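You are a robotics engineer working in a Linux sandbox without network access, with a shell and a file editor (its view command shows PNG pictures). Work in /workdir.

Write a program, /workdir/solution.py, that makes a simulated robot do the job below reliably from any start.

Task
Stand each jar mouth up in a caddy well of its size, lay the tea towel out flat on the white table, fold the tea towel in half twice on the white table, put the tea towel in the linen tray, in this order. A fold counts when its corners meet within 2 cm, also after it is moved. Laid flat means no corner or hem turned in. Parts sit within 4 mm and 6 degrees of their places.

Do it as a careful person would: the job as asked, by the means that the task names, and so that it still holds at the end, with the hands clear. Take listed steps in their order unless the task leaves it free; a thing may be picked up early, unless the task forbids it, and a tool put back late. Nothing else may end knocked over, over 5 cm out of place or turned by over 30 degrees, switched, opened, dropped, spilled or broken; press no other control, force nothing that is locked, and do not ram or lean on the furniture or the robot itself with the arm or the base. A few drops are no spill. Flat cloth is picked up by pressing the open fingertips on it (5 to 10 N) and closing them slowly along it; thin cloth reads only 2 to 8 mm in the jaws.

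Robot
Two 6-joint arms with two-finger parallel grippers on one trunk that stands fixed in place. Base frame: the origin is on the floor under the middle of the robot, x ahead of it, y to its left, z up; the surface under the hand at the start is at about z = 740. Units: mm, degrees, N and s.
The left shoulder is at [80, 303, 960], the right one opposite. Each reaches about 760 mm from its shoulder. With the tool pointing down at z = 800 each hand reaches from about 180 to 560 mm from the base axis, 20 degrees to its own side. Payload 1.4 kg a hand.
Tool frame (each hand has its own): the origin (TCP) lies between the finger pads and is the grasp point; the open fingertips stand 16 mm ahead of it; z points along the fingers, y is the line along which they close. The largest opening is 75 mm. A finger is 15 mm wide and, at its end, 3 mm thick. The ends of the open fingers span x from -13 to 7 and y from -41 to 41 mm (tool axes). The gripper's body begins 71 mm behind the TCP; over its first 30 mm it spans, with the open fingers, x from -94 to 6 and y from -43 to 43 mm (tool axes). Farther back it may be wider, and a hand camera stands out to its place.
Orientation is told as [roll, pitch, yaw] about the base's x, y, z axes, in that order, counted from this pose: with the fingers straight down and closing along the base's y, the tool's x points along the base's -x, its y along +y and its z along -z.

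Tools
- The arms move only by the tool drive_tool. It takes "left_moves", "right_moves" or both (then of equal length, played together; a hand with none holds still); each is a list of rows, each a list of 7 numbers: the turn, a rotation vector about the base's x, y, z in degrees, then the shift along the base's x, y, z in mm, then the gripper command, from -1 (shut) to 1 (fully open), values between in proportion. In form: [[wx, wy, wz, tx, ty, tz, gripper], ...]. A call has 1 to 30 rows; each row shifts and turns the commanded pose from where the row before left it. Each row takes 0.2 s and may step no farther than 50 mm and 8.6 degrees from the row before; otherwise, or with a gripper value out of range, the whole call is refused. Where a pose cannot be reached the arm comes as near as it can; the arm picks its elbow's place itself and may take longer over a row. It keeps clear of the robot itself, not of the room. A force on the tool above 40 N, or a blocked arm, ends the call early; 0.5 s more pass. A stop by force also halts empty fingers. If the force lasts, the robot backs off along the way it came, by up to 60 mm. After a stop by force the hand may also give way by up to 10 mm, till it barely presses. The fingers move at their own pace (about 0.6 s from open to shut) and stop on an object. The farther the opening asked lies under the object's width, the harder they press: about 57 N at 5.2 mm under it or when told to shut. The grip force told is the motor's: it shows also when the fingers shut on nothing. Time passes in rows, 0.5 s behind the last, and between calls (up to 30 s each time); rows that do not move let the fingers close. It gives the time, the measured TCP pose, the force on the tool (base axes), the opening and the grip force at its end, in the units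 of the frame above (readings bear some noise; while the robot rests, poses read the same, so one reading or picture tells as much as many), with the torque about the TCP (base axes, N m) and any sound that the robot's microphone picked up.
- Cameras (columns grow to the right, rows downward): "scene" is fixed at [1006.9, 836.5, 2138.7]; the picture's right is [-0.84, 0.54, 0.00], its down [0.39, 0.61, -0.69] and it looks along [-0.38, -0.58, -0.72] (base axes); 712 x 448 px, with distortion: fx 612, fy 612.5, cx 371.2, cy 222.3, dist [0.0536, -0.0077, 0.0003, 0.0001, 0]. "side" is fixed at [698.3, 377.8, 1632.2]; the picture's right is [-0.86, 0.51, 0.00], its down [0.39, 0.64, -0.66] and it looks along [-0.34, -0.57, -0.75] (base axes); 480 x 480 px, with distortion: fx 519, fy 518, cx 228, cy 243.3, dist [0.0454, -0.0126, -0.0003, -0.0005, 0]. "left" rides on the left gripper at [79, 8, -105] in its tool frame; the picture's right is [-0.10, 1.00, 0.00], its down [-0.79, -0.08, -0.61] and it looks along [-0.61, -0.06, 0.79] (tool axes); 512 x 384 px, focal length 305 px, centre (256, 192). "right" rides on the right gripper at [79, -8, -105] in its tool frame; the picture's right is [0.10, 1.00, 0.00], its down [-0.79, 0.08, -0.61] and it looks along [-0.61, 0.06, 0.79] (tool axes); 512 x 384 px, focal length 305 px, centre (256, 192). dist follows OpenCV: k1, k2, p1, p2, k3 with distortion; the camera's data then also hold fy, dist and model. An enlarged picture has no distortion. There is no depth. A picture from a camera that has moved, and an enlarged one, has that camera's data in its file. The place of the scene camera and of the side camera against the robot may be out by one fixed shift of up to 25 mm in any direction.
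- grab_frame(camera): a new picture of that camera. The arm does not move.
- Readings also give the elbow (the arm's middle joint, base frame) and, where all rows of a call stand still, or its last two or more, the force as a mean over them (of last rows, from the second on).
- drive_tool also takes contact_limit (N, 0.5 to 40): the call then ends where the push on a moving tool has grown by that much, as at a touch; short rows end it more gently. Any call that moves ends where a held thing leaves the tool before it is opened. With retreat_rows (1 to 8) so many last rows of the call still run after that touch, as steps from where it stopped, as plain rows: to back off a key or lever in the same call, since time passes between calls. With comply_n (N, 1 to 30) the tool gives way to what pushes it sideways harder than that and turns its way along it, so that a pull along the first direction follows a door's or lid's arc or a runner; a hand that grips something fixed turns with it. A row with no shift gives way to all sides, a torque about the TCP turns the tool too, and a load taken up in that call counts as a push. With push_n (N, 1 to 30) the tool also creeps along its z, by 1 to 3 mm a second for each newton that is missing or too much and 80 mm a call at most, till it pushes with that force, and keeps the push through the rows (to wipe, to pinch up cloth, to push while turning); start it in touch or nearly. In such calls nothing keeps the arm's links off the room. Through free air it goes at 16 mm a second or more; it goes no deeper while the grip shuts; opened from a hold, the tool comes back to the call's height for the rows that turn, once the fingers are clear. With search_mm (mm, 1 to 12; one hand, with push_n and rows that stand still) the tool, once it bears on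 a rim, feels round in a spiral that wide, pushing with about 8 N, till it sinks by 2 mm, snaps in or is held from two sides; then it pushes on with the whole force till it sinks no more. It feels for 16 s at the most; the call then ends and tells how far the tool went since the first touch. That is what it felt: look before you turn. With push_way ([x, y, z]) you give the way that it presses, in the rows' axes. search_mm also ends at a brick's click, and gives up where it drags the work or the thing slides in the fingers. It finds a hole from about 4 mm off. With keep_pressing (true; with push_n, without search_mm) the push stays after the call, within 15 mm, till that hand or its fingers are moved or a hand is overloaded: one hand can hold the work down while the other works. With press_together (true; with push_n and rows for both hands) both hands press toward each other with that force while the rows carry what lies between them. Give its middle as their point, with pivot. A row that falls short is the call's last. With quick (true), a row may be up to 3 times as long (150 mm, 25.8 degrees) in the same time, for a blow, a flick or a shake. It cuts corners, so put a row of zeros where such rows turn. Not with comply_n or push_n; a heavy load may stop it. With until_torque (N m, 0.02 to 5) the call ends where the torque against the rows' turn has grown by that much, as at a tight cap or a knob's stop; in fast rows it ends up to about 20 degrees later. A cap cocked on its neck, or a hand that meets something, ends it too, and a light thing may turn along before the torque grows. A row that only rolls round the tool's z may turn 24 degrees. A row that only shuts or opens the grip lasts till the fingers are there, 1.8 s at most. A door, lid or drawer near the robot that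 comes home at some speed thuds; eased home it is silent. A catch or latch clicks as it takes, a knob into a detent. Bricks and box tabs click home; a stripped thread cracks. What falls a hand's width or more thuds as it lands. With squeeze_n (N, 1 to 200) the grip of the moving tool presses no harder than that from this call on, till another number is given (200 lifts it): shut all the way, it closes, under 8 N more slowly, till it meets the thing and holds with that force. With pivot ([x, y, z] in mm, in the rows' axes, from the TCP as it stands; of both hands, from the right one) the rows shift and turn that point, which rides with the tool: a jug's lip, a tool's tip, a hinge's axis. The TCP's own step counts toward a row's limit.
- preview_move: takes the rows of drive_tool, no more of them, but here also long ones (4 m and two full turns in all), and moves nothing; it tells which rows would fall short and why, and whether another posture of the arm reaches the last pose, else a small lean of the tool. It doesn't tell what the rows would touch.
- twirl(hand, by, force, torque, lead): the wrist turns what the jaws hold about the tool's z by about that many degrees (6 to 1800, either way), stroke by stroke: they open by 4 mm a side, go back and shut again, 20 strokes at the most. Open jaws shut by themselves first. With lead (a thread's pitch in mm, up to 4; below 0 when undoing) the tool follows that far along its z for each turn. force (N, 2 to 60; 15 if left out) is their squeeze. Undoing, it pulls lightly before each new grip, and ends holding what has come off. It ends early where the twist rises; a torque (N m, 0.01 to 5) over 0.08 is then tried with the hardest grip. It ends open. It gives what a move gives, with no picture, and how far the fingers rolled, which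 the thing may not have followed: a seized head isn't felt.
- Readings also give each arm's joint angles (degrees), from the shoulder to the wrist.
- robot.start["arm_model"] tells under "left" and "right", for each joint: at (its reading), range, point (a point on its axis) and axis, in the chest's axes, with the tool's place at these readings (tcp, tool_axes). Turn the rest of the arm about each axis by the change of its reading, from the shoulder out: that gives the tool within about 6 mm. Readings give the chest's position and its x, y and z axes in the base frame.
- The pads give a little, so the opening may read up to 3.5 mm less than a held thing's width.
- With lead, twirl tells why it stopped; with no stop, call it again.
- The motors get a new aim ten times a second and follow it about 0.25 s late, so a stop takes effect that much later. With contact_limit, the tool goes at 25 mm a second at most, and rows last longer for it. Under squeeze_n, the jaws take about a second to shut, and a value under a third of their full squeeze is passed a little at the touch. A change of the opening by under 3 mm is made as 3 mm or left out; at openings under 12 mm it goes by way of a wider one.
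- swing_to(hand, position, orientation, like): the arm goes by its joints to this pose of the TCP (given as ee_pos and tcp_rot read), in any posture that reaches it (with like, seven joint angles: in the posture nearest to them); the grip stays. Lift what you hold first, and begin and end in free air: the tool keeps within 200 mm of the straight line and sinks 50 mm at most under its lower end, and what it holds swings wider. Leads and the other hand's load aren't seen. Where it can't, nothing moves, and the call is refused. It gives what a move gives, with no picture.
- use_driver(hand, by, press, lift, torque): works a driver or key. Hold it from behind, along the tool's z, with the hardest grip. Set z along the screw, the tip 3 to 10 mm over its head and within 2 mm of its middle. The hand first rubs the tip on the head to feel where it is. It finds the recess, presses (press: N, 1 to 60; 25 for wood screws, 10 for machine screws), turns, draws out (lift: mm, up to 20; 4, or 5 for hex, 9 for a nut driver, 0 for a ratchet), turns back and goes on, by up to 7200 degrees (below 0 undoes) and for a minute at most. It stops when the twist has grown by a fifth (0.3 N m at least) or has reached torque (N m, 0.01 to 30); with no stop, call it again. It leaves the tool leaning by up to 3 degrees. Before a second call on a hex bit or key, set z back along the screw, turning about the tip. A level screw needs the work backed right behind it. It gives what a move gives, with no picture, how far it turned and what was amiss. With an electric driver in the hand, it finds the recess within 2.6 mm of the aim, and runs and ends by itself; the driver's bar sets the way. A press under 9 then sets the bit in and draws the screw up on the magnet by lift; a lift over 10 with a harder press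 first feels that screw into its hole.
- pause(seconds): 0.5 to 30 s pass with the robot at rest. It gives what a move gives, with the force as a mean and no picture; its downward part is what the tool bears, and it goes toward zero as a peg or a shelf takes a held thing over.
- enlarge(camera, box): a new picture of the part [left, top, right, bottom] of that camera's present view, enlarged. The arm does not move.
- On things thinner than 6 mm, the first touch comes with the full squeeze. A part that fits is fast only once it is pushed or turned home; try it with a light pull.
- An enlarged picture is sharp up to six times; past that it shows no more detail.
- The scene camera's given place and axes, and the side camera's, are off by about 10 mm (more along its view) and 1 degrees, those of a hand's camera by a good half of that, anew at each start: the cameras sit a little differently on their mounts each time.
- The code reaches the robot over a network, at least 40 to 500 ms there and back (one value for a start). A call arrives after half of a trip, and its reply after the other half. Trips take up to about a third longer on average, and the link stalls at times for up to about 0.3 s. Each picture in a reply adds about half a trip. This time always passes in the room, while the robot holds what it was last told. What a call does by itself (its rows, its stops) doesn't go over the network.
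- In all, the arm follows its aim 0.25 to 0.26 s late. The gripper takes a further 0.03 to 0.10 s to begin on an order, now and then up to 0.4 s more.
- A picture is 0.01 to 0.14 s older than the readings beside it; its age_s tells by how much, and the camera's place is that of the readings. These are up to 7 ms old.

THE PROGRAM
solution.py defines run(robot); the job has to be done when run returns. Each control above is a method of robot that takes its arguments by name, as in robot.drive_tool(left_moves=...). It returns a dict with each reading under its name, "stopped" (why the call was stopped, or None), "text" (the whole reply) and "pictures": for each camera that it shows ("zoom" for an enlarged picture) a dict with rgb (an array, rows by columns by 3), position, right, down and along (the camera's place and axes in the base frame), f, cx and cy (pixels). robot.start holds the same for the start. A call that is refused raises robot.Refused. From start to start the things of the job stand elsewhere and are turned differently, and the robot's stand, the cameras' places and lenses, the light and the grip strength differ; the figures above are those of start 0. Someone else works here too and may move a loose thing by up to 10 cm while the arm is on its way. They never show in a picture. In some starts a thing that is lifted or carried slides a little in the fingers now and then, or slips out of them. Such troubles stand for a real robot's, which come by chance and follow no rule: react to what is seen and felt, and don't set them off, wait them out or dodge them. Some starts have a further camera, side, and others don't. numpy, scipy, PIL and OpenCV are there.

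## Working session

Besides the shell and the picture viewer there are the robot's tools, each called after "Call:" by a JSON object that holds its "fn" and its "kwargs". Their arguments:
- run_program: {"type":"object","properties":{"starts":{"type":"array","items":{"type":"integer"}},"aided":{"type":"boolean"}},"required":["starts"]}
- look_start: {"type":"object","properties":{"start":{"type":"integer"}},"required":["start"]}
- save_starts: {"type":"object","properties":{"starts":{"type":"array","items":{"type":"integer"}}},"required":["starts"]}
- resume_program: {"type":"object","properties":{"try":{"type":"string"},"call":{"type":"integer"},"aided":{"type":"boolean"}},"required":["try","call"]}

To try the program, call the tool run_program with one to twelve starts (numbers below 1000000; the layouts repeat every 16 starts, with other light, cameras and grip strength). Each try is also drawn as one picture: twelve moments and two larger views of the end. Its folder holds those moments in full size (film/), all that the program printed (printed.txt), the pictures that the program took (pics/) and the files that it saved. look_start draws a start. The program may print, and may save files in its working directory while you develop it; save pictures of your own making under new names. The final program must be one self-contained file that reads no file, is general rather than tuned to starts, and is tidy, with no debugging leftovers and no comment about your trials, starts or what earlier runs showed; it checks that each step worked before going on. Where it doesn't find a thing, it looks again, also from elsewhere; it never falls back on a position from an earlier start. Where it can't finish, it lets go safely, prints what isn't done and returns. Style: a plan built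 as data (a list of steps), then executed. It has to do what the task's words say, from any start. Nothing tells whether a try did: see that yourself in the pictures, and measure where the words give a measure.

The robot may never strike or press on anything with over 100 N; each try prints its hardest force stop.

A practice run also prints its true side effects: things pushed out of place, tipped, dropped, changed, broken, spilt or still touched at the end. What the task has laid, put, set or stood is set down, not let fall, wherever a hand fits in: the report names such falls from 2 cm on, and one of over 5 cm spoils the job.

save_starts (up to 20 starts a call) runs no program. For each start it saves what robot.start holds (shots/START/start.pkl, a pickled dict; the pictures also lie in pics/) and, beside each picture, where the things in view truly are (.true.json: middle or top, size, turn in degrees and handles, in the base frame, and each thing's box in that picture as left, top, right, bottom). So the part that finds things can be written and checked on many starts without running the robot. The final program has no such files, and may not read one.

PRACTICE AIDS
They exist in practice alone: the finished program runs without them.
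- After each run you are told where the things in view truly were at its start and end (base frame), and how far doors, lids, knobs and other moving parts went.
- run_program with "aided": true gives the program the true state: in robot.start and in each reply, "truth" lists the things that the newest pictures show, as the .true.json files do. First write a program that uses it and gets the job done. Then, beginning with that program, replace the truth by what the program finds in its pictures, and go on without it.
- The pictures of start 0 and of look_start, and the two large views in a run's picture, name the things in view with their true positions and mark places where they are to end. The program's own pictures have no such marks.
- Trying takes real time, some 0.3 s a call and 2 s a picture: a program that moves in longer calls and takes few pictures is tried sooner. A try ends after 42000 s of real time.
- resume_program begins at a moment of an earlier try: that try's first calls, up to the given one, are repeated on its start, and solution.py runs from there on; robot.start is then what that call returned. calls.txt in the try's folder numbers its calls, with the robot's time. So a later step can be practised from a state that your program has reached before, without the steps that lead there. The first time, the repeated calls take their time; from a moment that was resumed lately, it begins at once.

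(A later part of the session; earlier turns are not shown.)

```bash
cd /workdir; ls; ls src dev; wc -l src/*.py
```

```text
build.py
dev
pics
runs
shots
solution.py
src
start0
view
dev:
__pycache__
c.sh
ed.py
fake.py
harness.py
jr.py
kin.py
kit.py
kit2.py
kit3.py
lg.py
mont.py
o.sh
pick.py
pics.py
pnp.pkl
r.sh
replay.py
rows.py
s.sh
seq.py
smoke.sh
sol.py
t1.py
t10.py
t11.py
t12.py
t13.py
t14.py
t15.py
t16.py
t17.py
t18.py
t19.py
t2.py
t20.py
t21.py
t22.py
t23.py
t24.py
t25.py
t26.py
t27.py
t28.py
t29.py
t3.py
t30.py
t31.py
t32.py
t33.py
t34.py
t35.py
t36.py
t37.py
t38.py
t39.py
t3b.py
t4.py
t40.py
t41.py
t42.py
t5.py
t6.py
t7.py
t8.py
t9.py
truth.py
tw.py
vis0.py
x_calib.py
x_full.py
x_jars.py
x_r.py
x_r1.py
x_r2.py
x_r3.py
x_smoke.py
x_smoke2.py
x_towel.py
xbot.py

src:
00_head.py
10_arm.py
20_rig.py
30_view.py
35_calib.py
40_find.py
42_jars_see.py
43_close.py
45_room.py
50_station.py
55_survey.py
60_jar_plan.py
62_jar_move.py
70_towel_see.py
72_towel_haul.py
74_towel_steps.py
80_plan.py
   106 src/00_head.py
   195 src/10_arm.py
   143 src/20_rig.py
   144 src/30_view.py
   250 src/35_calib.py
   148 src/40_find.py
   145 src/42_jars_see.py
    99 src/43_close.py
    80 src/45_room.py
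   160 src/50_station.py
   173 src/55_survey.py
   119 src/60_jar_plan.py
   252 src/62_jar_move.py
   183 src/70_towel_see.py
   262 src/72_towel_haul.py
   292 src/74_towel_steps.py
    41 src/80_plan.py
  2792 total
```

```bash
cd /workdir; cat dev/x_r.py; echo ------; cat dev/kit3.py; echo -----; cat dev/smoke.sh; cat dev/r.sh; cat dev/s.sh
```

```text
def experiment(robot):
    st=restore(robot,'/workdir/runs/026_start1/t325.pk'); L,R=st.arms
    f=FIRST_FOLD_PINCH; f.opening,f.drop=42,13
    fold1(st); side=slide_to(st,true_halved(st),heading(np.pi)); say('open side',bearing(side)/DEG%360)
    k=SECOND_FOLD_PINCH; k.force,k.drag,k.opening,k.drop,k.loop,k.easing=8,140,72,10,36,10
    h=best_haul(st,hook_lays(st,true_halved(st),side)); say(show_haul(h),[(p.arm.chain(h.paths[p.arm][[6,-13]])[3][...,2]).round(2) for p in h.pulls])
    hook_run(st,h)
------
HOOK=Pinch(36,40,12,1.5,14,cant=64*DEG); HOOK_Z=18.5; INSET=20.; DEPTH=26.; RUCK_SHIFT=6.
RUCK=Pinch(74,0,12,2.0,0,force=8,loop=51)
def hook_lays(st,tw,open_side,roll_o=11,roll_c=8,kind=None):
    """tw.corners; open_side unit vector"""
    kind=kind or SECOND_FOLD_PINCH; sides=side_lengths(tw.corners); out=[]
    for side in np.argsort(sides)[:2]:
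        a,b,c,d=np.roll(tw.corners,-side,axis=0); s,e=(a+d)/2,(b+c)/2; along=unit(e-s); o=int(along@open_side>0); lf=left_of(along)
        grips=np.array([s+(DEPTH,INSET)[o]*along,e-(INSET,DEPTH)[o]*along])+roll_c*lf
        for cost,pulls,k,stretch in lays(st,grips,[lf]*2,along,(sides[side],sides[side-1]/2),kind,sides[side]-DEPTH-INSET+22,o):
            p=pulls[o]; line=at_height(p.track-pulls[1-o].track,0.); way=unit(at_height(pulls[0].sweep+pulls[1].sweep,0.))
            sg=np.sign(line[-1]@left_of(way)); p.kind=replace(HOOK,lead=sg*HOOK.lead,cant=sg*HOOK.cant); p.outward=np.unwrap(bearing(sg*line)); p.sweep=45*unit(line[-1])+8*UP
            p.track[:2]+=(roll_o-roll_c)*lf; p.track[:2,2]=TABLE_Z+HOOK_Z+np.array([0,8]); p.track[-2:,2]+=HOOK.drop-kind.drop; p.track[2:]+=np.outer([20,25,27,27,25,18,10,2,0],UP)+np.outer([0,0,0,0,3,12,17,20,20],way)
            out.append((cost,[p,pulls[1-o]],k,stretch))
    return out
def ruck(st,arm,spot,outward):
    h=Haul(st,[Pull(arm,np.array([spot,spot]),np.full(2,outward+np.pi/2),10*UP)],RUCK); say('spot',spot.round()); say('ruck',show_haul(h)); st.park(st.rig.other(arm)); go(st,h)
    h.press([arm],RUCK.force); tell(st,'pressed',(arm.tip-spot).round(1))
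    with suppress(Slip): st.rig.send({arm:np.tile(arm.aim,(6,1))},np.append(np.linspace(RUCK.opening,RUCK.loop,5),RUCK.loop))
    at=arm.tip; tell(st,'rucked',(at-spot).round(1)); film(st,None,[arm.name+'!!'],'ruck')
    st.rig.follow({arm:arm.shift_tip(np.tile(arm.joints,(3,1)),np.outer([15,40,HOVER],UP))},speed=.4); tell(st,'left')
    return at_height(at-spot,0.)
def hook_run(st,h,label='H2'):
    rig=st.rig; po,pc=h.pulls; O,C=po.arm,pc.arm; mid=lambda k:np.mean([p.track[k] for p in h.pulls],0); both=[O.name+'!',C.name+'!']
    out=np.sign(po.kind.lead)*heading(po.outward[0]); miss=ruck(st,O,at_height(po.track[0],TABLE_Z)+(DEPTH-18)*out+RUCK_SHIFT*left_of(heading(po.outward[0])),po.outward[0])
    O.opening=HOOK.opening; st.travel(O,h.paths[O][0],rest=1); C.opening=h.kind.opening; st.travel(C,h.paths[C][0],rest=1)
    spot=h.shifted(O,SUBSTEPS,miss); inside=O.shift_tip(spot,-po.kind.lead*heading(po.outward[0]))
    rig.follow({O:straight(O,O.joints,spot)},speed=.4,rest=2); rig.settle({O:spot},within=1.5,tries=3); say('outside',(O.tip-O.tip_at(spot)).round(1),'camera',int(O.pose[1][:,0]@pc.sweep>0)); film(st,None,[O.name+'!!'],'outside')
    rig.follow({O:straight(O,O.joints,inside)},speed=.2,rest=2); tell(st,'inside',(O.tip-O.tip_at(inside)).round(1),O.force.round()); film(st,None,[O.name+'!!'],'inside')
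    rig.set_jaws({O:0.}); tell(st,'hooked'); film(st,None,[O.name+'!!'],'hooked')
    for n in range(3):
        h.press([C],h.kind.force+2*n); h.gather([C]); tell(st,'closed',(C.tip-pc.track[0]).round(1))
        if C.width>1.4: break
        rig.follow({C:[h.shifted(C,SUBSTEPS,NEAR*UP)]},speed=.3); rig.set_jaws({C:h.kind.opening})
    top=(TOP+1)*SUBSTEPS; h.advance(2*SUBSTEPS,top); h.stretch(top,top+SUBSTEPS); tell(st,'top'); film(st,surroundings(at_height(mid(TOP),TABLE_Z),100,170),['scene'],'top')
    last=-2*SUBSTEPS-1; h.advance(top+SUBSTEPS,top+3*SUBSTEPS); tell(st,'touch'); film(st,surroundings(at_height(mid(TOP+2),TABLE_Z),120,120),['scene'],'touch'); h.advance(top+3*SUBSTEPS,last); rig.settle({a:p[last] for a,p in h.paths.items()},within=5,tries=1); tell(st,'laid',[(a.tip-a.tip_at(p[last])).round() for a,p in h.paths.items()]); film(st,None,[O.name+'!!'],'laid')
    rig.set_jaws({O:14.}); rig.follow({O:h.paths[O][-2*SUBSTEPS:]},speed=.3); tell(st,'unhooked')
    rig.set_jaws({C:h.kind.opening}); rig.follow({C:h.paths[C][-2*SUBSTEPS:]},speed=.4); c=tell(st,'released')
    way=unit(at_height(pc.track[-1]-pc.track[-3],0.)); say('way/side',((c-c.mean(0))@np.array([way,left_of(way)]).T).round().tolist()); film(st,surroundings(at_height(mid(-2),TABLE_Z),125),both[:1]+['scene'],'free')
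    return way
def slide_to(st,tw,open_side):
    h=best_haul(st,slides(st,tw,open_side)); say('slide',show_haul(h)); h.approach=lambda t:go(st,h); h.run(None); tell(st,'slid')
    p,q=h.pulls; return heading(bearing(open_side)+wrap(bearing(p.track[-1]-q.track[-1])-bearing(p.track[0]-q.track[0])))
-----
#!/bin/bash
cd /workdir; cp dev/x_r.py dev/x_smoke2.py; cat >> dev/x_smoke2.py <<F
_k=[0]
def corners(st): return at_height([[660,150],[270,176],[245,-127],[640,-163]],740.)
def true_halved(st):
    _k[0]+=1
    return quad([[392,170],[393,-142],[583,-142],[582,170]] if _k[0]==1 else [450,40]+np.array([[-155,95],[-155,-95],[155,-95],[155,95]])@turn_about(2,${A:-140}*DEG)[:2,:2].T)
F
python3 build.py x_smoke2.py; timeout 500 python3 dev/fake.py 1 runs/026_start1/t325.pk 2>&1 | tail -5; cat /tmp/fake_start1/out.txt | grep -v "^\[.*\[\[" | tail -${1:-8} | cut -c1-200;  python3 build.py x_r.py
#!/bin/bash
cd /workdir; date; d=$(ls -dt runs/*/ | head -1); echo $d; cat $d/out.txt | dev/c.sh | cut -c1-220; cp $d/film1.png view/a.png
#!/bin/bash
# s.sh RUN starts... : short towel log
r=$1; shift
for s in "$@"; do echo == $s; cat /workdir/runs/${r}_start$s/out.txt | /workdir/dev/c.sh | sed -n '/STEP lay/,$p' | grep -E "see_towel|best_haul|FAILED|run TROUBLE|has_moved True|Not done|Error|line" | sed 's/ [0-9]*s\]/]/; s/see_towel t[0-9]* //; s/seen 1.00 //; s/^.*best_haul /    /; s/_PINCH//; s/ err \[[^]]*\]//; s/\[ /[/g; s/sides //; s/area //; s/ \[\]$//; s/gap999 //' | tr -d '[]' | cut -c1-170 | uniq; done
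```

```bash
cd /workdir; cat src/70_towel_see.py src/72_towel_haul.py
```

```text
# -------------------------------------------------------------------------------- seeing the towel

TOWEL_LENGTH, TOWEL_WIDTH, CLOTH_Z = 388.0, 310.0, TABLE_Z + 2
TOWEL_AREA = TOWEL_LENGTH * TOWEL_WIDTH
OUTLINE_STEP = 4.0


def blue_cells(grid, view, shown):
    """Those of the cells shown that are clearly bluer than the white table, with the stripes between them."""
    shade = np.log(grid.map(view, blur(view.rgb, 0.8), CLOTH_Z) + 12)
    tint = shade[..., 2] - shade[..., 0]
    tint -= np.clip(np.percentile(np.append(tint[shown], 0), 25), -0.25, 0.08)
    level = np.clip(0.45 * np.median(np.append(tint[shown & (tint > 0.2)], 1)), 0.14, 0.22)
    blue = cv2.morphologyEx(np.uint8(shown & (tint > level)), cv2.MORPH_OPEN, disc(1))
    return cv2.morphologyEx(blue, cv2.MORPH_CLOSE, disc(7))


def shaded_cells(grid, eye, box, top):
    """The cells of the table that a box covers or hides from an eye."""
    corners = at_height(box.corners, top)
    shadow = eye + (corners - eye) * (eye[2] - TABLE_Z) / max(eye[2] - top, 20)
    hull = cv2.convexHull(grid.to_cells(np.vstack([corners, shadow])).astype(np.int32))
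    return cv2.fillConvexPoly(np.zeros(grid.points.shape[:2], np.uint8), hull, 1) > 0


def thread_directions(colours):
    """The direction of the towel's check in each cell, as a complex number of four times its angle."""
    down, right = np.gradient(blur(np.log(colours[..., 0] + 20), 1.0))
    slope = right + 1j * down
    return slope ** 4 / (abs(slope) ** 3 + 1e-9)


def cloth_and_bare(room, grid, view):
    """The cells in which a view shows the towel, and those in which it shows that the towel is not."""
    shown = grid.shown(view, CLOTH_Z) & ~shaded_cells(grid, view.position, room.caddy, SAFE_HEIGHT)
    blue = blue_cells(grid, view, shown & (room.table.outside(grid.points) < -5))
    return blue, cv2.erode(np.uint8(shown), disc(3)) & (1 - blue)


def side_lengths(corners):
    return norm(np.roll(corners, -1, axis=0) - corners)


def evenly_spaced(ring):
    ring = np.vstack([ring, ring[0]])
    way = np.concatenate([[0], np.cumsum(norm(np.diff(ring, axis=0)))])
    return resample(ring, way, np.arange(0, way[-1] + 1e-6, OUTLINE_STEP))


def with_pale_border(outline, views):
    """The outline of the blue, widened as far as the stripes that cross it go on."""
    def smooth(values, length):
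        return gaussian_filter1d(values, length / OUTLINE_STEP, axis=0, mode="wrap")

    outline, offsets = smooth(outline, 3), np.arange(-5.0, 14)
    normals = left_of(unit(np.roll(outline, 3, axis=0) - np.roll(outline, -3, axis=0)))
    points = at_height(outline[:, None] + offsets[:, None] * normals[:, None], CLOTH_Z)
    echo = np.zeros(points.shape[:2])
    for view in views:
        red = sample(np.where(view.unhidden(), np.log(view.rgb[..., 0] + np.float32(20)), np.nan), view.project(points))
        stripes = red - smooth(red, 10)
        echo += np.where(np.isfinite(stripes).all(axis=1, keepdims=True), stripes * stripes[:, :1], 0)
    echo = smooth(echo, 14)
    border = np.minimum.accumulate(echo > 0.3 * echo[:, :1], axis=1).sum(axis=1) + offsets[0] - 1
    return evenly_spaced(outline + median_filter(np.maximum(border, 0), 21, mode="wrap")[:, None] * normals)


@dataclass
class Hem:
    """A straight stretch of the outline; `flaw` tells by how much it is unlike a whole side of the towel."""
    start: np.ndarray
    end: np.ndarray
    alignment: float
    flaw: float


class Towel:
    """The towel's outline on the table, anticlockwise: where some view shows it and none shows bare table."""

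    def __init__(self, room, views):
        self.room, self.views, self.grid = room, views, Grid(room.table.middle, 560, 2)
        grid = self.grid
        cloth, bare = np.max([cloth_and_bare(room, grid, view) for view in views], axis=0)
        blue = cv2.morphologyEx(cv2.morphologyEx(cloth & (1 - bare), cv2.MORPH_OPEN, disc(1)), cv2.MORPH_CLOSE, disc(7))
        contours, _ = cv2.findContours(blue, cv2.RETR_EXTERNAL, cv2.CHAIN_APPROX_NONE)
        contour = max(contours, key=cv2.contourArea, default=np.zeros((1, 1, 2), np.int32))[::-1, 0]
        self.share_seen = cv2.dilate(bare, disc(5))[contour[:, 1], contour[:, 0]].mean()
        self.outline = with_pale_border(evenly_spaced(at_height(grid.to_room(contour), TABLE_Z)), views)
        self.area = cv2.contourArea(np.float32(self.outline[:, :2]))
        self.mask = cv2.fillPoly(0 * blue, [np.rint(grid.to_cells(self.outline)).astype(np.int32)], 1)
        self.points = at_height(grid.points[self.mask > 0], TABLE_Z)
        self.middle, self.footprint = self.points.mean(axis=0), grid.points[::7, ::7][self.mask[::7, ::7] > 0]

    def depth(self, points):
        """How far points lie inside the outline."""
        inside = cv2.distanceTransform(self.mask, cv2.DIST_L2, 5)
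        return self.grid.cell * sample(inside, self.grid.to_cells(points), 0)

    def has_moved(self, view):
        """Whether a view shows bare table where the towel was, or, if that lay flat, cloth beside it."""
        cloth, bare = cloth_and_bare(self.room, self.grid, view)
        beside = 1 - cv2.dilate(self.mask, disc(14 if self.raggedness < 15 else 60))
        return (bare & cv2.erode(self.mask, disc(11)) | cloth & beside & cv2.dilate(self.mask, disc(40))).sum() > 200

    @property
    def sides(self):
        """The lengths of the sides, in two pairs of a short and a long one."""
        return np.sort(side_lengths(self.corners).reshape(2, 2))

    @property
    def raggedness(self):
        """How far the outline strays from the four-sided figure that fits it."""
        sides = np.linspace(self.corners, np.roll(self.corners, -1, axis=0), 80).reshape(-1, 1, 3)
        distances = norm(sides - self.outline)
        return max(distances.min(axis=0).max(), distances.min(axis=1).max())

    def tips(self):
        """The points of the outline that stand out most, the farthest first."""
        tips = []
        for point in self.outline[np.argsort(-norm(self.outline - self.middle))]:
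            if all(norm(point - tip) > 110 for tip in tips):
                tips.append(point)
        return tips

    def hems(self):
        """The straight stretches of the outline, with how well each runs along the check."""
        count, spans = len(self.outline), np.arange(int(1.4 * TOWEL_LENGTH / OUTLINE_STEP))
        ahead = self.outline[(np.arange(count)[:, None] + spans) % count] - self.outline[:, None]
        bulge = np.tril(abs(left_of(unit(ahead)) @ np.swapaxes(ahead, 1, 2))).max(axis=2)
        merit = (norm(ahead) - 3 * bulge) * (bulge < 3 + 0.04 * norm(ahead))
        threads, hems = self.grid.merge(self.views, CLOTH_Z, thread_directions)[self.mask > 0], []
        while merit.max() > 110:
            first, span = np.unravel_index(merit.argmax(), merit.shape)
            start, along, length = self.outline[first], unit(ahead[first, span]), norm(ahead[first, span])
            offset = (np.arange(count)[:, None] - first) % count
            merit[(offset < span - 3) | (offset + spans > count + 3)] = 0
            x, y = (self.points - start) @ along, (self.points - start) @ left_of(along)
            band = threads[(x > 0) & (x < length) & (y > bulge[first, span] + 5) & (y < 70)]
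            alignment = (band.sum() * np.exp(-4j * bearing(along))).real / (abs(band).sum() + 1e-9)
            overhang = np.ptp(np.append(x[y < 60], [0, length])) - length
            shortfall = min(abs(length + 8 - side) for side in (TOWEL_WIDTH, TOWEL_LENGTH))
            hems.append(Hem(start, start + length * along, alignment, overhang + shortfall))
        return hems

    @cached_property
    def corners(self):
        """The corners, anticlockwise, of the four-sided figure that fits the outline."""
        corners = at_height(cv2.boxPoints(cv2.minAreaRect(np.float32(self.outline[:, :2]))), TABLE_Z)
        for _ in range(3):
            normals = left_of(unit(np.roll(corners, -1, axis=0) - corners))
            nearest = abs(self.outline @ normals.T - (corners * normals).sum(axis=1)).argmin(axis=1)
            if np.bincount(nearest, minlength=4).min() < 5:
                break
            lines = np.array([cv2.fitLine(np.float32(self.outline[nearest == side, :2]), cv2.DIST_HUBER, 0, 0.01, 0.01)
                              for side in range(4)])[..., 0]
            lines = np.cross(at_height(lines[:, 2:], 1.0), at_height(lines, 0.0))
            crossings = np.cross(np.roll(lines, 1, axis=0), lines)
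            if abs(crossings[:, 2]).min() < 0.7:
                break
            corners = at_height(crossings / crossings[:, 2:], TABLE_Z)
        return corners


def see_towel(station, near=None):
    """Looks for the towel around some points, and all over the table if it is not wholly there."""
    room, views = station.room, []
    for attempt in range(4):
        points = table_points(room.table, 45)
        if near is not None:
            points = points[norm(points[:, None, :2] - near[:, :2]).min(axis=1) < 70]
        views += station.overlook(station.arms, points)
        if attempt == 1:
            station.park(showing=points)
        if attempt < 2:
            views += station.watch(surroundings(points, 40))
        towel = Towel(room, views)
        near = towel.footprint if towel.area > 0.1 * TOWEL_AREA else None
        if near is not None and towel.share_seen > 0.98 - 0.15 * attempt:
            room.towel = near
            return towel
    raise Trouble("the tea towel is not in sight")


# ------------------------------------------------------------------------------- hauling the towel

HOVER, NEAR = 70.0, 20.0
HAND_ANGLES = [np.array([0, 180]) * DEG, np.arange(-75, 76, 15) * DEG,
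               np.arange(-70, 91, 10) * DEG, np.arange(-60, 61, 15) * DEG]
SUBSTEPS, TOP = 6, 4


@dataclass
class Pinch:
    """How the fingers take up cloth and put it down.

    They come down this far open, with their middle `lead` outward of the point at which they meet,
    press with `force`, and stay open by `bulk` at least when they have caught enough.
    `strictness` tells how much the direction in which they close matters, `within` how much the
    place does. They draw the cloth over the table by `drag` and let go at the height `drop`.
    """
    opening: float
    lead: float
    strictness: float
    within: float
    drop: float
    drag: float = 70.0
    force: float = 4.0
    bulk: float = 1.4
    loop: float = 20.0
    easing: float = 0.0
    cant: float = 0.0


# A light pinch with both fingers on the cloth takes the top layer alone.
CORNER_PINCH = Pinch(opening=50, lead=25, strictness=3, within=6, drop=28)
TIP_PINCH = Pinch(opening=54, lead=27, strictness=0.5, within=10, drop=28)
PEELING_PINCH = Pinch(opening=42, lead=0, strictness=3, within=4, drop=25)
FIRST_FOLD_PINCH = Pinch(opening=46, lead=0, strictness=6, within=2.5, drop=13, drag=120)
SECOND_FOLD_PINCH = Pinch(opening=56, lead=0, strictness=12, within=2.5, drop=15, drag=140, force=12, bulk=3)
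RESTING_TOUCH = Pinch(opening=14, lead=0, strictness=0.1, within=15, drop=0, force=2)
TOWING_PINCH = Pinch(opening=54, lead=27, strictness=6, within=4, drop=16, force=8, bulk=3)


@dataclass
class Pull:
    """What one hand does with the towel.

    The fingers meet at the first point of the track, let go at its last point and then move on by
    `sweep`. `outward` is the heading of the line of the fingers that is wanted at each point.
    """
    arm: Arm
    track: np.ndarray
    outward: np.ndarray
    sweep: np.ndarray
    kind: Pinch = None


def canted_attitude(yaw, lean, cant):
    return turn_about(2, yaw) @ turn_about(0, cant) @ attitude(0, lean)


def cheapest_sequence(costs, axes, weight):
    """The cheapest way through one grid of costs after the other; steps cost their square.

    It never moves along the first axis. Returns the cost and the values of the axes on the way.
    """
    totals = [costs[0]]
    for cost in costs[1:]:
        total = totals[-1]
        for index, axis in enumerate(axes[1:], 1):
            steps = weight * (axis[:, None] - axis) ** 2
            total = np.moveaxis((np.moveaxis(total, index, -1)[..., None] + steps).min(axis=-2), -1, index)
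        totals.append(total + cost)
    grid = np.stack(np.meshgrid(*axes, indexing="ij"), axis=-1).reshape(-1, len(axes))
    way = [grid[totals[-1].argmin()]]
    for total in totals[-2::-1]:
        steps = np.where(grid[:, 0] == way[0][0], weight * norm(grid - way[0]) ** 2, np.inf)
        way.insert(0, grid[(total.ravel() + steps).argmin()])
    return totals[-1].min(), np.array(way)


class Haul:
    """One or two hands pinch the towel, take it along their tracks and let go of it."""

    def __init__(self, station, pulls, kind, stretching=False):
        self.kind = kind
        self.station, self.rig, self.room, self.stretching = station, station.rig, station.room, stretching
        self.pulls, self.paths, costs = pulls, {}, {}
        for pull in pulls * len(pulls):
            costs[pull.arm], self.paths[pull.arm] = self.steer(pull)
            self.cost = sum(costs.values())
            if self.cost > 1e3 or len(self.paths) == len(pulls) and self.mutual_gap > 20:
                return
        self.cost += 1e3 * (self.mutual_gap < 8)

    @property
    def mutual_gap(self):
        if len(self.paths) < 2:
            return np.inf
        (arm, path), (other, other_path) = self.paths.items()
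        return gap_between(arm, path, other, other_path, (self.kind.opening,) * 2).min()

    def steer(self, pull):
        """The cost and the joint path of the best attitudes of a hand along its track."""
        arm, other, kind = pull.arm, self.rig.other(pull.arm), pull.kind or self.kind
        spot, beyond = pull.track[0] + kind.lead * heading(pull.outward[0]), pull.track[-1] + pull.sweep
        tips = np.vstack([spot + HOVER * UP, spot, pull.track[1:], beyond, beyond + HOVER * UP])
        yaws = np.pad(pull.outward, (1, 2), mode="edge") + np.pi / 2
        flip, twist, lean, cant = np.meshgrid(*HAND_ANGLES, indexing="ij")
        costs = []
        for index, (tip, yaw) in enumerate(zip(tips, yaws)):
            joints = arm.reach_tip(tip, canted_attitude(yaw + flip + twist, lean, cant + kind.cant))
            margin = 6 + 2 * arm.slack(joints) / DEG
            usable = (margin > 6) & ((index != 1) | (cant == 0)) & (flip * kind.cant == 0)
            for opening in np.linspace(kind.opening, 0, 4 if index == 1 else 1):
                margin[usable] = np.minimum(margin[usable], self.room.clearance(arm, joints[usable], opening) - 4)
            usable &= margin > 0
            if not usable.any():
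                return np.inf, None
            if other in self.paths:
                gaps = gap_between(arm, joints[usable], other, self.paths[other][index * SUBSTEPS], (self.kind.opening,) * 2)
                margin[usable] = np.minimum(margin[usable], np.maximum(gaps - 14, (gaps - 14) / 6))
            at_rest = index in (1, len(tips) - 3)
            posture = (kind.strictness * twist ** 2 + cant ** 2 + (0.3 + 6 * abs(kind.cant)) * lean ** 2) * (3 if at_rest else 0.3)
            costs.append(np.where(usable, 3 * np.exp(-np.maximum(margin, -20) / 7) + posture, 1e4))
        cost, angles = cheapest_sequence(costs, HAND_ANGLES, 2.0)
        angles[:, 3] += kind.cant
        angles[:, 0] += yaws
        stations = np.arange(len(tips)) * SUBSTEPS
        tips, angles = (resample(values, stations, np.arange(stations[-1] + 1)) for values in (tips, angles))
        path = arm.reach_tip(tips, canted_attitude(angles[:, :2].sum(axis=1), angles[:, 2], angles[:, 3]))
        is_sound = (arm.slack(path).min() > -2.5 * DEG and abs(np.diff(path, axis=0)).max() < 20 * DEG
                    and self.room.clearance(arm, path, kind.opening).min() > 2)
        return cost + 1e3 * (not is_sound), path

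    def shifted(self, arm, index, shift):
        """An arm's posture at a point or part of its path, with the hand shifted."""
        return arm.shift_tip(self.paths[arm][index], shift)

    def approach(self, towel):
        station = self.station
        station.park(*[arm for arm in station.arms if arm not in self.paths] or [self.pulls[1].arm])
        for arm, path in self.paths.items():
            arm.opening = self.kind.opening
            station.travel(arm, path[0], rest=2)
        if any(map(towel.has_moved, station.watch(surroundings(towel.outline, 60)))):
            raise Trouble("the tea towel has been moved")

    def press(self, arms, force):
        """Presses open fingertips on their spots; those that come down beside them try again."""
        shifts = {arm: np.zeros(3) for arm in arms}
        for attempt in range(4):
            self.rig.follow({arm: straight(arm, arm.joints, self.shifted(arm, SUBSTEPS, shift + NEAR * UP))
                             for arm, shift in shifts.items()}, speed=0.4, rest=0)
            self.rig.follow({arm: [self.shifted(arm, SUBSTEPS, shift - 3 * UP)] for arm, shift in shifts.items()},
                            speed=0.15, press=force, rest=2)
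            misses = {arm: at_height(arm.tip - arm.tip_at(self.paths[arm][SUBSTEPS]), 0.0) for arm in shifts}
            shifts = {arm: shifts[arm] - 0.8 * miss for arm, miss in misses.items() if norm(miss) > self.kind.within + attempt}
            if not shifts:
                return

    def gather(self, arms):
        """Closes pressed fingers slowly along the cloth, then eases them off the table and shuts them on the loop."""
        rig, kind, aims = self.rig, self.kind, {}
        openings = np.linspace(kind.opening, kind.loop, 5)
        for pull in self.pulls:
            arm, line = pull.arm, at_height(pull.arm.pose[1][:, 1], 0.0)
            inward = arm.shift_tip(arm.joints, -kind.lead * line * (line @ heading(pull.outward[0]))) - arm.joints
            aims[arm] = arm.aim + np.outer(np.minimum(1.5 - 1.2 * openings / kind.opening, 1), inward)
        with suppress(Slip):
            rig.send({arm: aims[arm] for arm in arms}, openings)
        with suppress(Slip):
            if kind.easing:
                goals = {arm: arm.shift_tip(arm.joints, kind.easing * UP) for arm in arms}
                rig.follow({arm: [(arm.joints + goal) / 2] for arm, goal in goals.items()})
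                rig.settle(goals, within=3, tries=3)
        for _ in range(3):
            with suppress(Slip):
                rig.set_jaws(dict.fromkeys(arms, 0.0))
                break
        with suppress(Slip):
            rig.follow({arm: [arm.shift_tip(arm.joints, 10 * UP)] for arm in arms}, rest=2)

    def pinch(self):
        """Takes up the cloth, trying again and harder where the fingers catch too little."""
        rig, arms, kind = self.rig, list(self.paths), self.kind
        for attempt in range(4):
            self.press(arms, kind.force + 1.5 * attempt)
            self.gather(arms)
            arms = [arm for arm in arms if arm.width < kind.bulk]
            if not arms:
                return
            rig.follow({arm: [self.shifted(arm, SUBSTEPS, NEAR * UP)] for arm in arms}, speed=0.3)
            rig.set_jaws(dict.fromkeys(arms, kind.opening))
        raise Trouble("the fingers do not catch the towel")

    def advance(self, first, last, speed=0.6):
        """Follows a part of the paths; cloth that slips from one hand in the air is still laid down by the other."""
        parts = {arm: path[first:last + 1] for arm, path in self.paths.items()}
        try:
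            self.rig.follow(parts, speed, rest=2)
        except Slip:
            reached = first + sum(norm(part - arm.joints) for arm, part in parts.items()).argmin()
            if reached < 2.5 * SUBSTEPS:
                raise
            self.advance(reached, last, speed)

    def span(self, index):
        return norm(np.subtract(*(arm.tip_at(path[index]) for arm, path in self.paths.items())))

    def stretch(self, first, last):
        """Parts the hands along their paths till the cloth holds them back, and keeps them that far apart."""
        one, two = self.paths
        steps = int(np.clip(np.ceil((self.span(last) - self.span(first)) / 35), 1, last - first))
        for index in np.linspace(first, last, steps + 1)[1:].round().astype(int):
            self.advance(index, index, speed=0.3)
            if self.span(index) - norm(one.tip - two.tip) > 22:
                break
        inward = unit(two.tip - one.tip) * max(self.span(last) - norm(one.tip - two.tip), 0) / 2
        for arm, shift in ((one, inward), (two, -inward)):
            self.paths[arm][last:] = self.shifted(arm, slice(last, None), shift)

    def carry(self):
        first, top, last = 2 * SUBSTEPS, (TOP + 1) * SUBSTEPS, -2 * SUBSTEPS - 1
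        if self.stretching:
            self.advance(first, top)
            first = top + SUBSTEPS
            self.stretch(top, first)
        self.advance(first, last)
        self.rig.settle({arm: path[last] for arm, path in self.paths.items()}, within=6, tries=1)

    def release(self):
        self.rig.set_jaws(dict.fromkeys(self.paths, self.kind.opening))
        self.rig.follow({arm: path[-2 * SUBSTEPS:] for arm, path in self.paths.items()}, speed=0.4)

    def run(self, towel):
        self.approach(towel)
        self.pinch()
        self.carry()
        self.release()


class Slide(Haul):
    """Fingertips that rest on the towel move all its layers over the table together."""

    def run(self, towel):
        self.approach(towel)
        self.press(list(self.paths), self.kind.force)
        self.rig.follow({arm: path[SUBSTEPS:-2 * SUBSTEPS] for arm, path in self.paths.items()},
                        speed=0.4, press=self.kind.force, rest=2, sliding=True)
        self.rig.follow({arm: arm.shift_tip(np.tile(arm.joints, (3, 1)), np.outer([15, 40, HOVER], UP)) for arm in self.paths}, speed=0.4)


def best_haul(station, options, enough=3):
    """The best of the first few options that the arms can carry out; each is a cost and what makes a haul."""
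    found = []
    for cost, pulls, kind, *rest in sorted(options, key=lambda option: option[0]):
        haul = (Slide if kind is RESTING_TOUCH else Haul)(station, pulls, kind, *rest)
        if haul.cost < 1e3:
            found.append((cost + haul.cost, haul))
        if len(found) == enough:
            break
    return min(found, key=lambda option: option[0], default=(0, None))[1]
```

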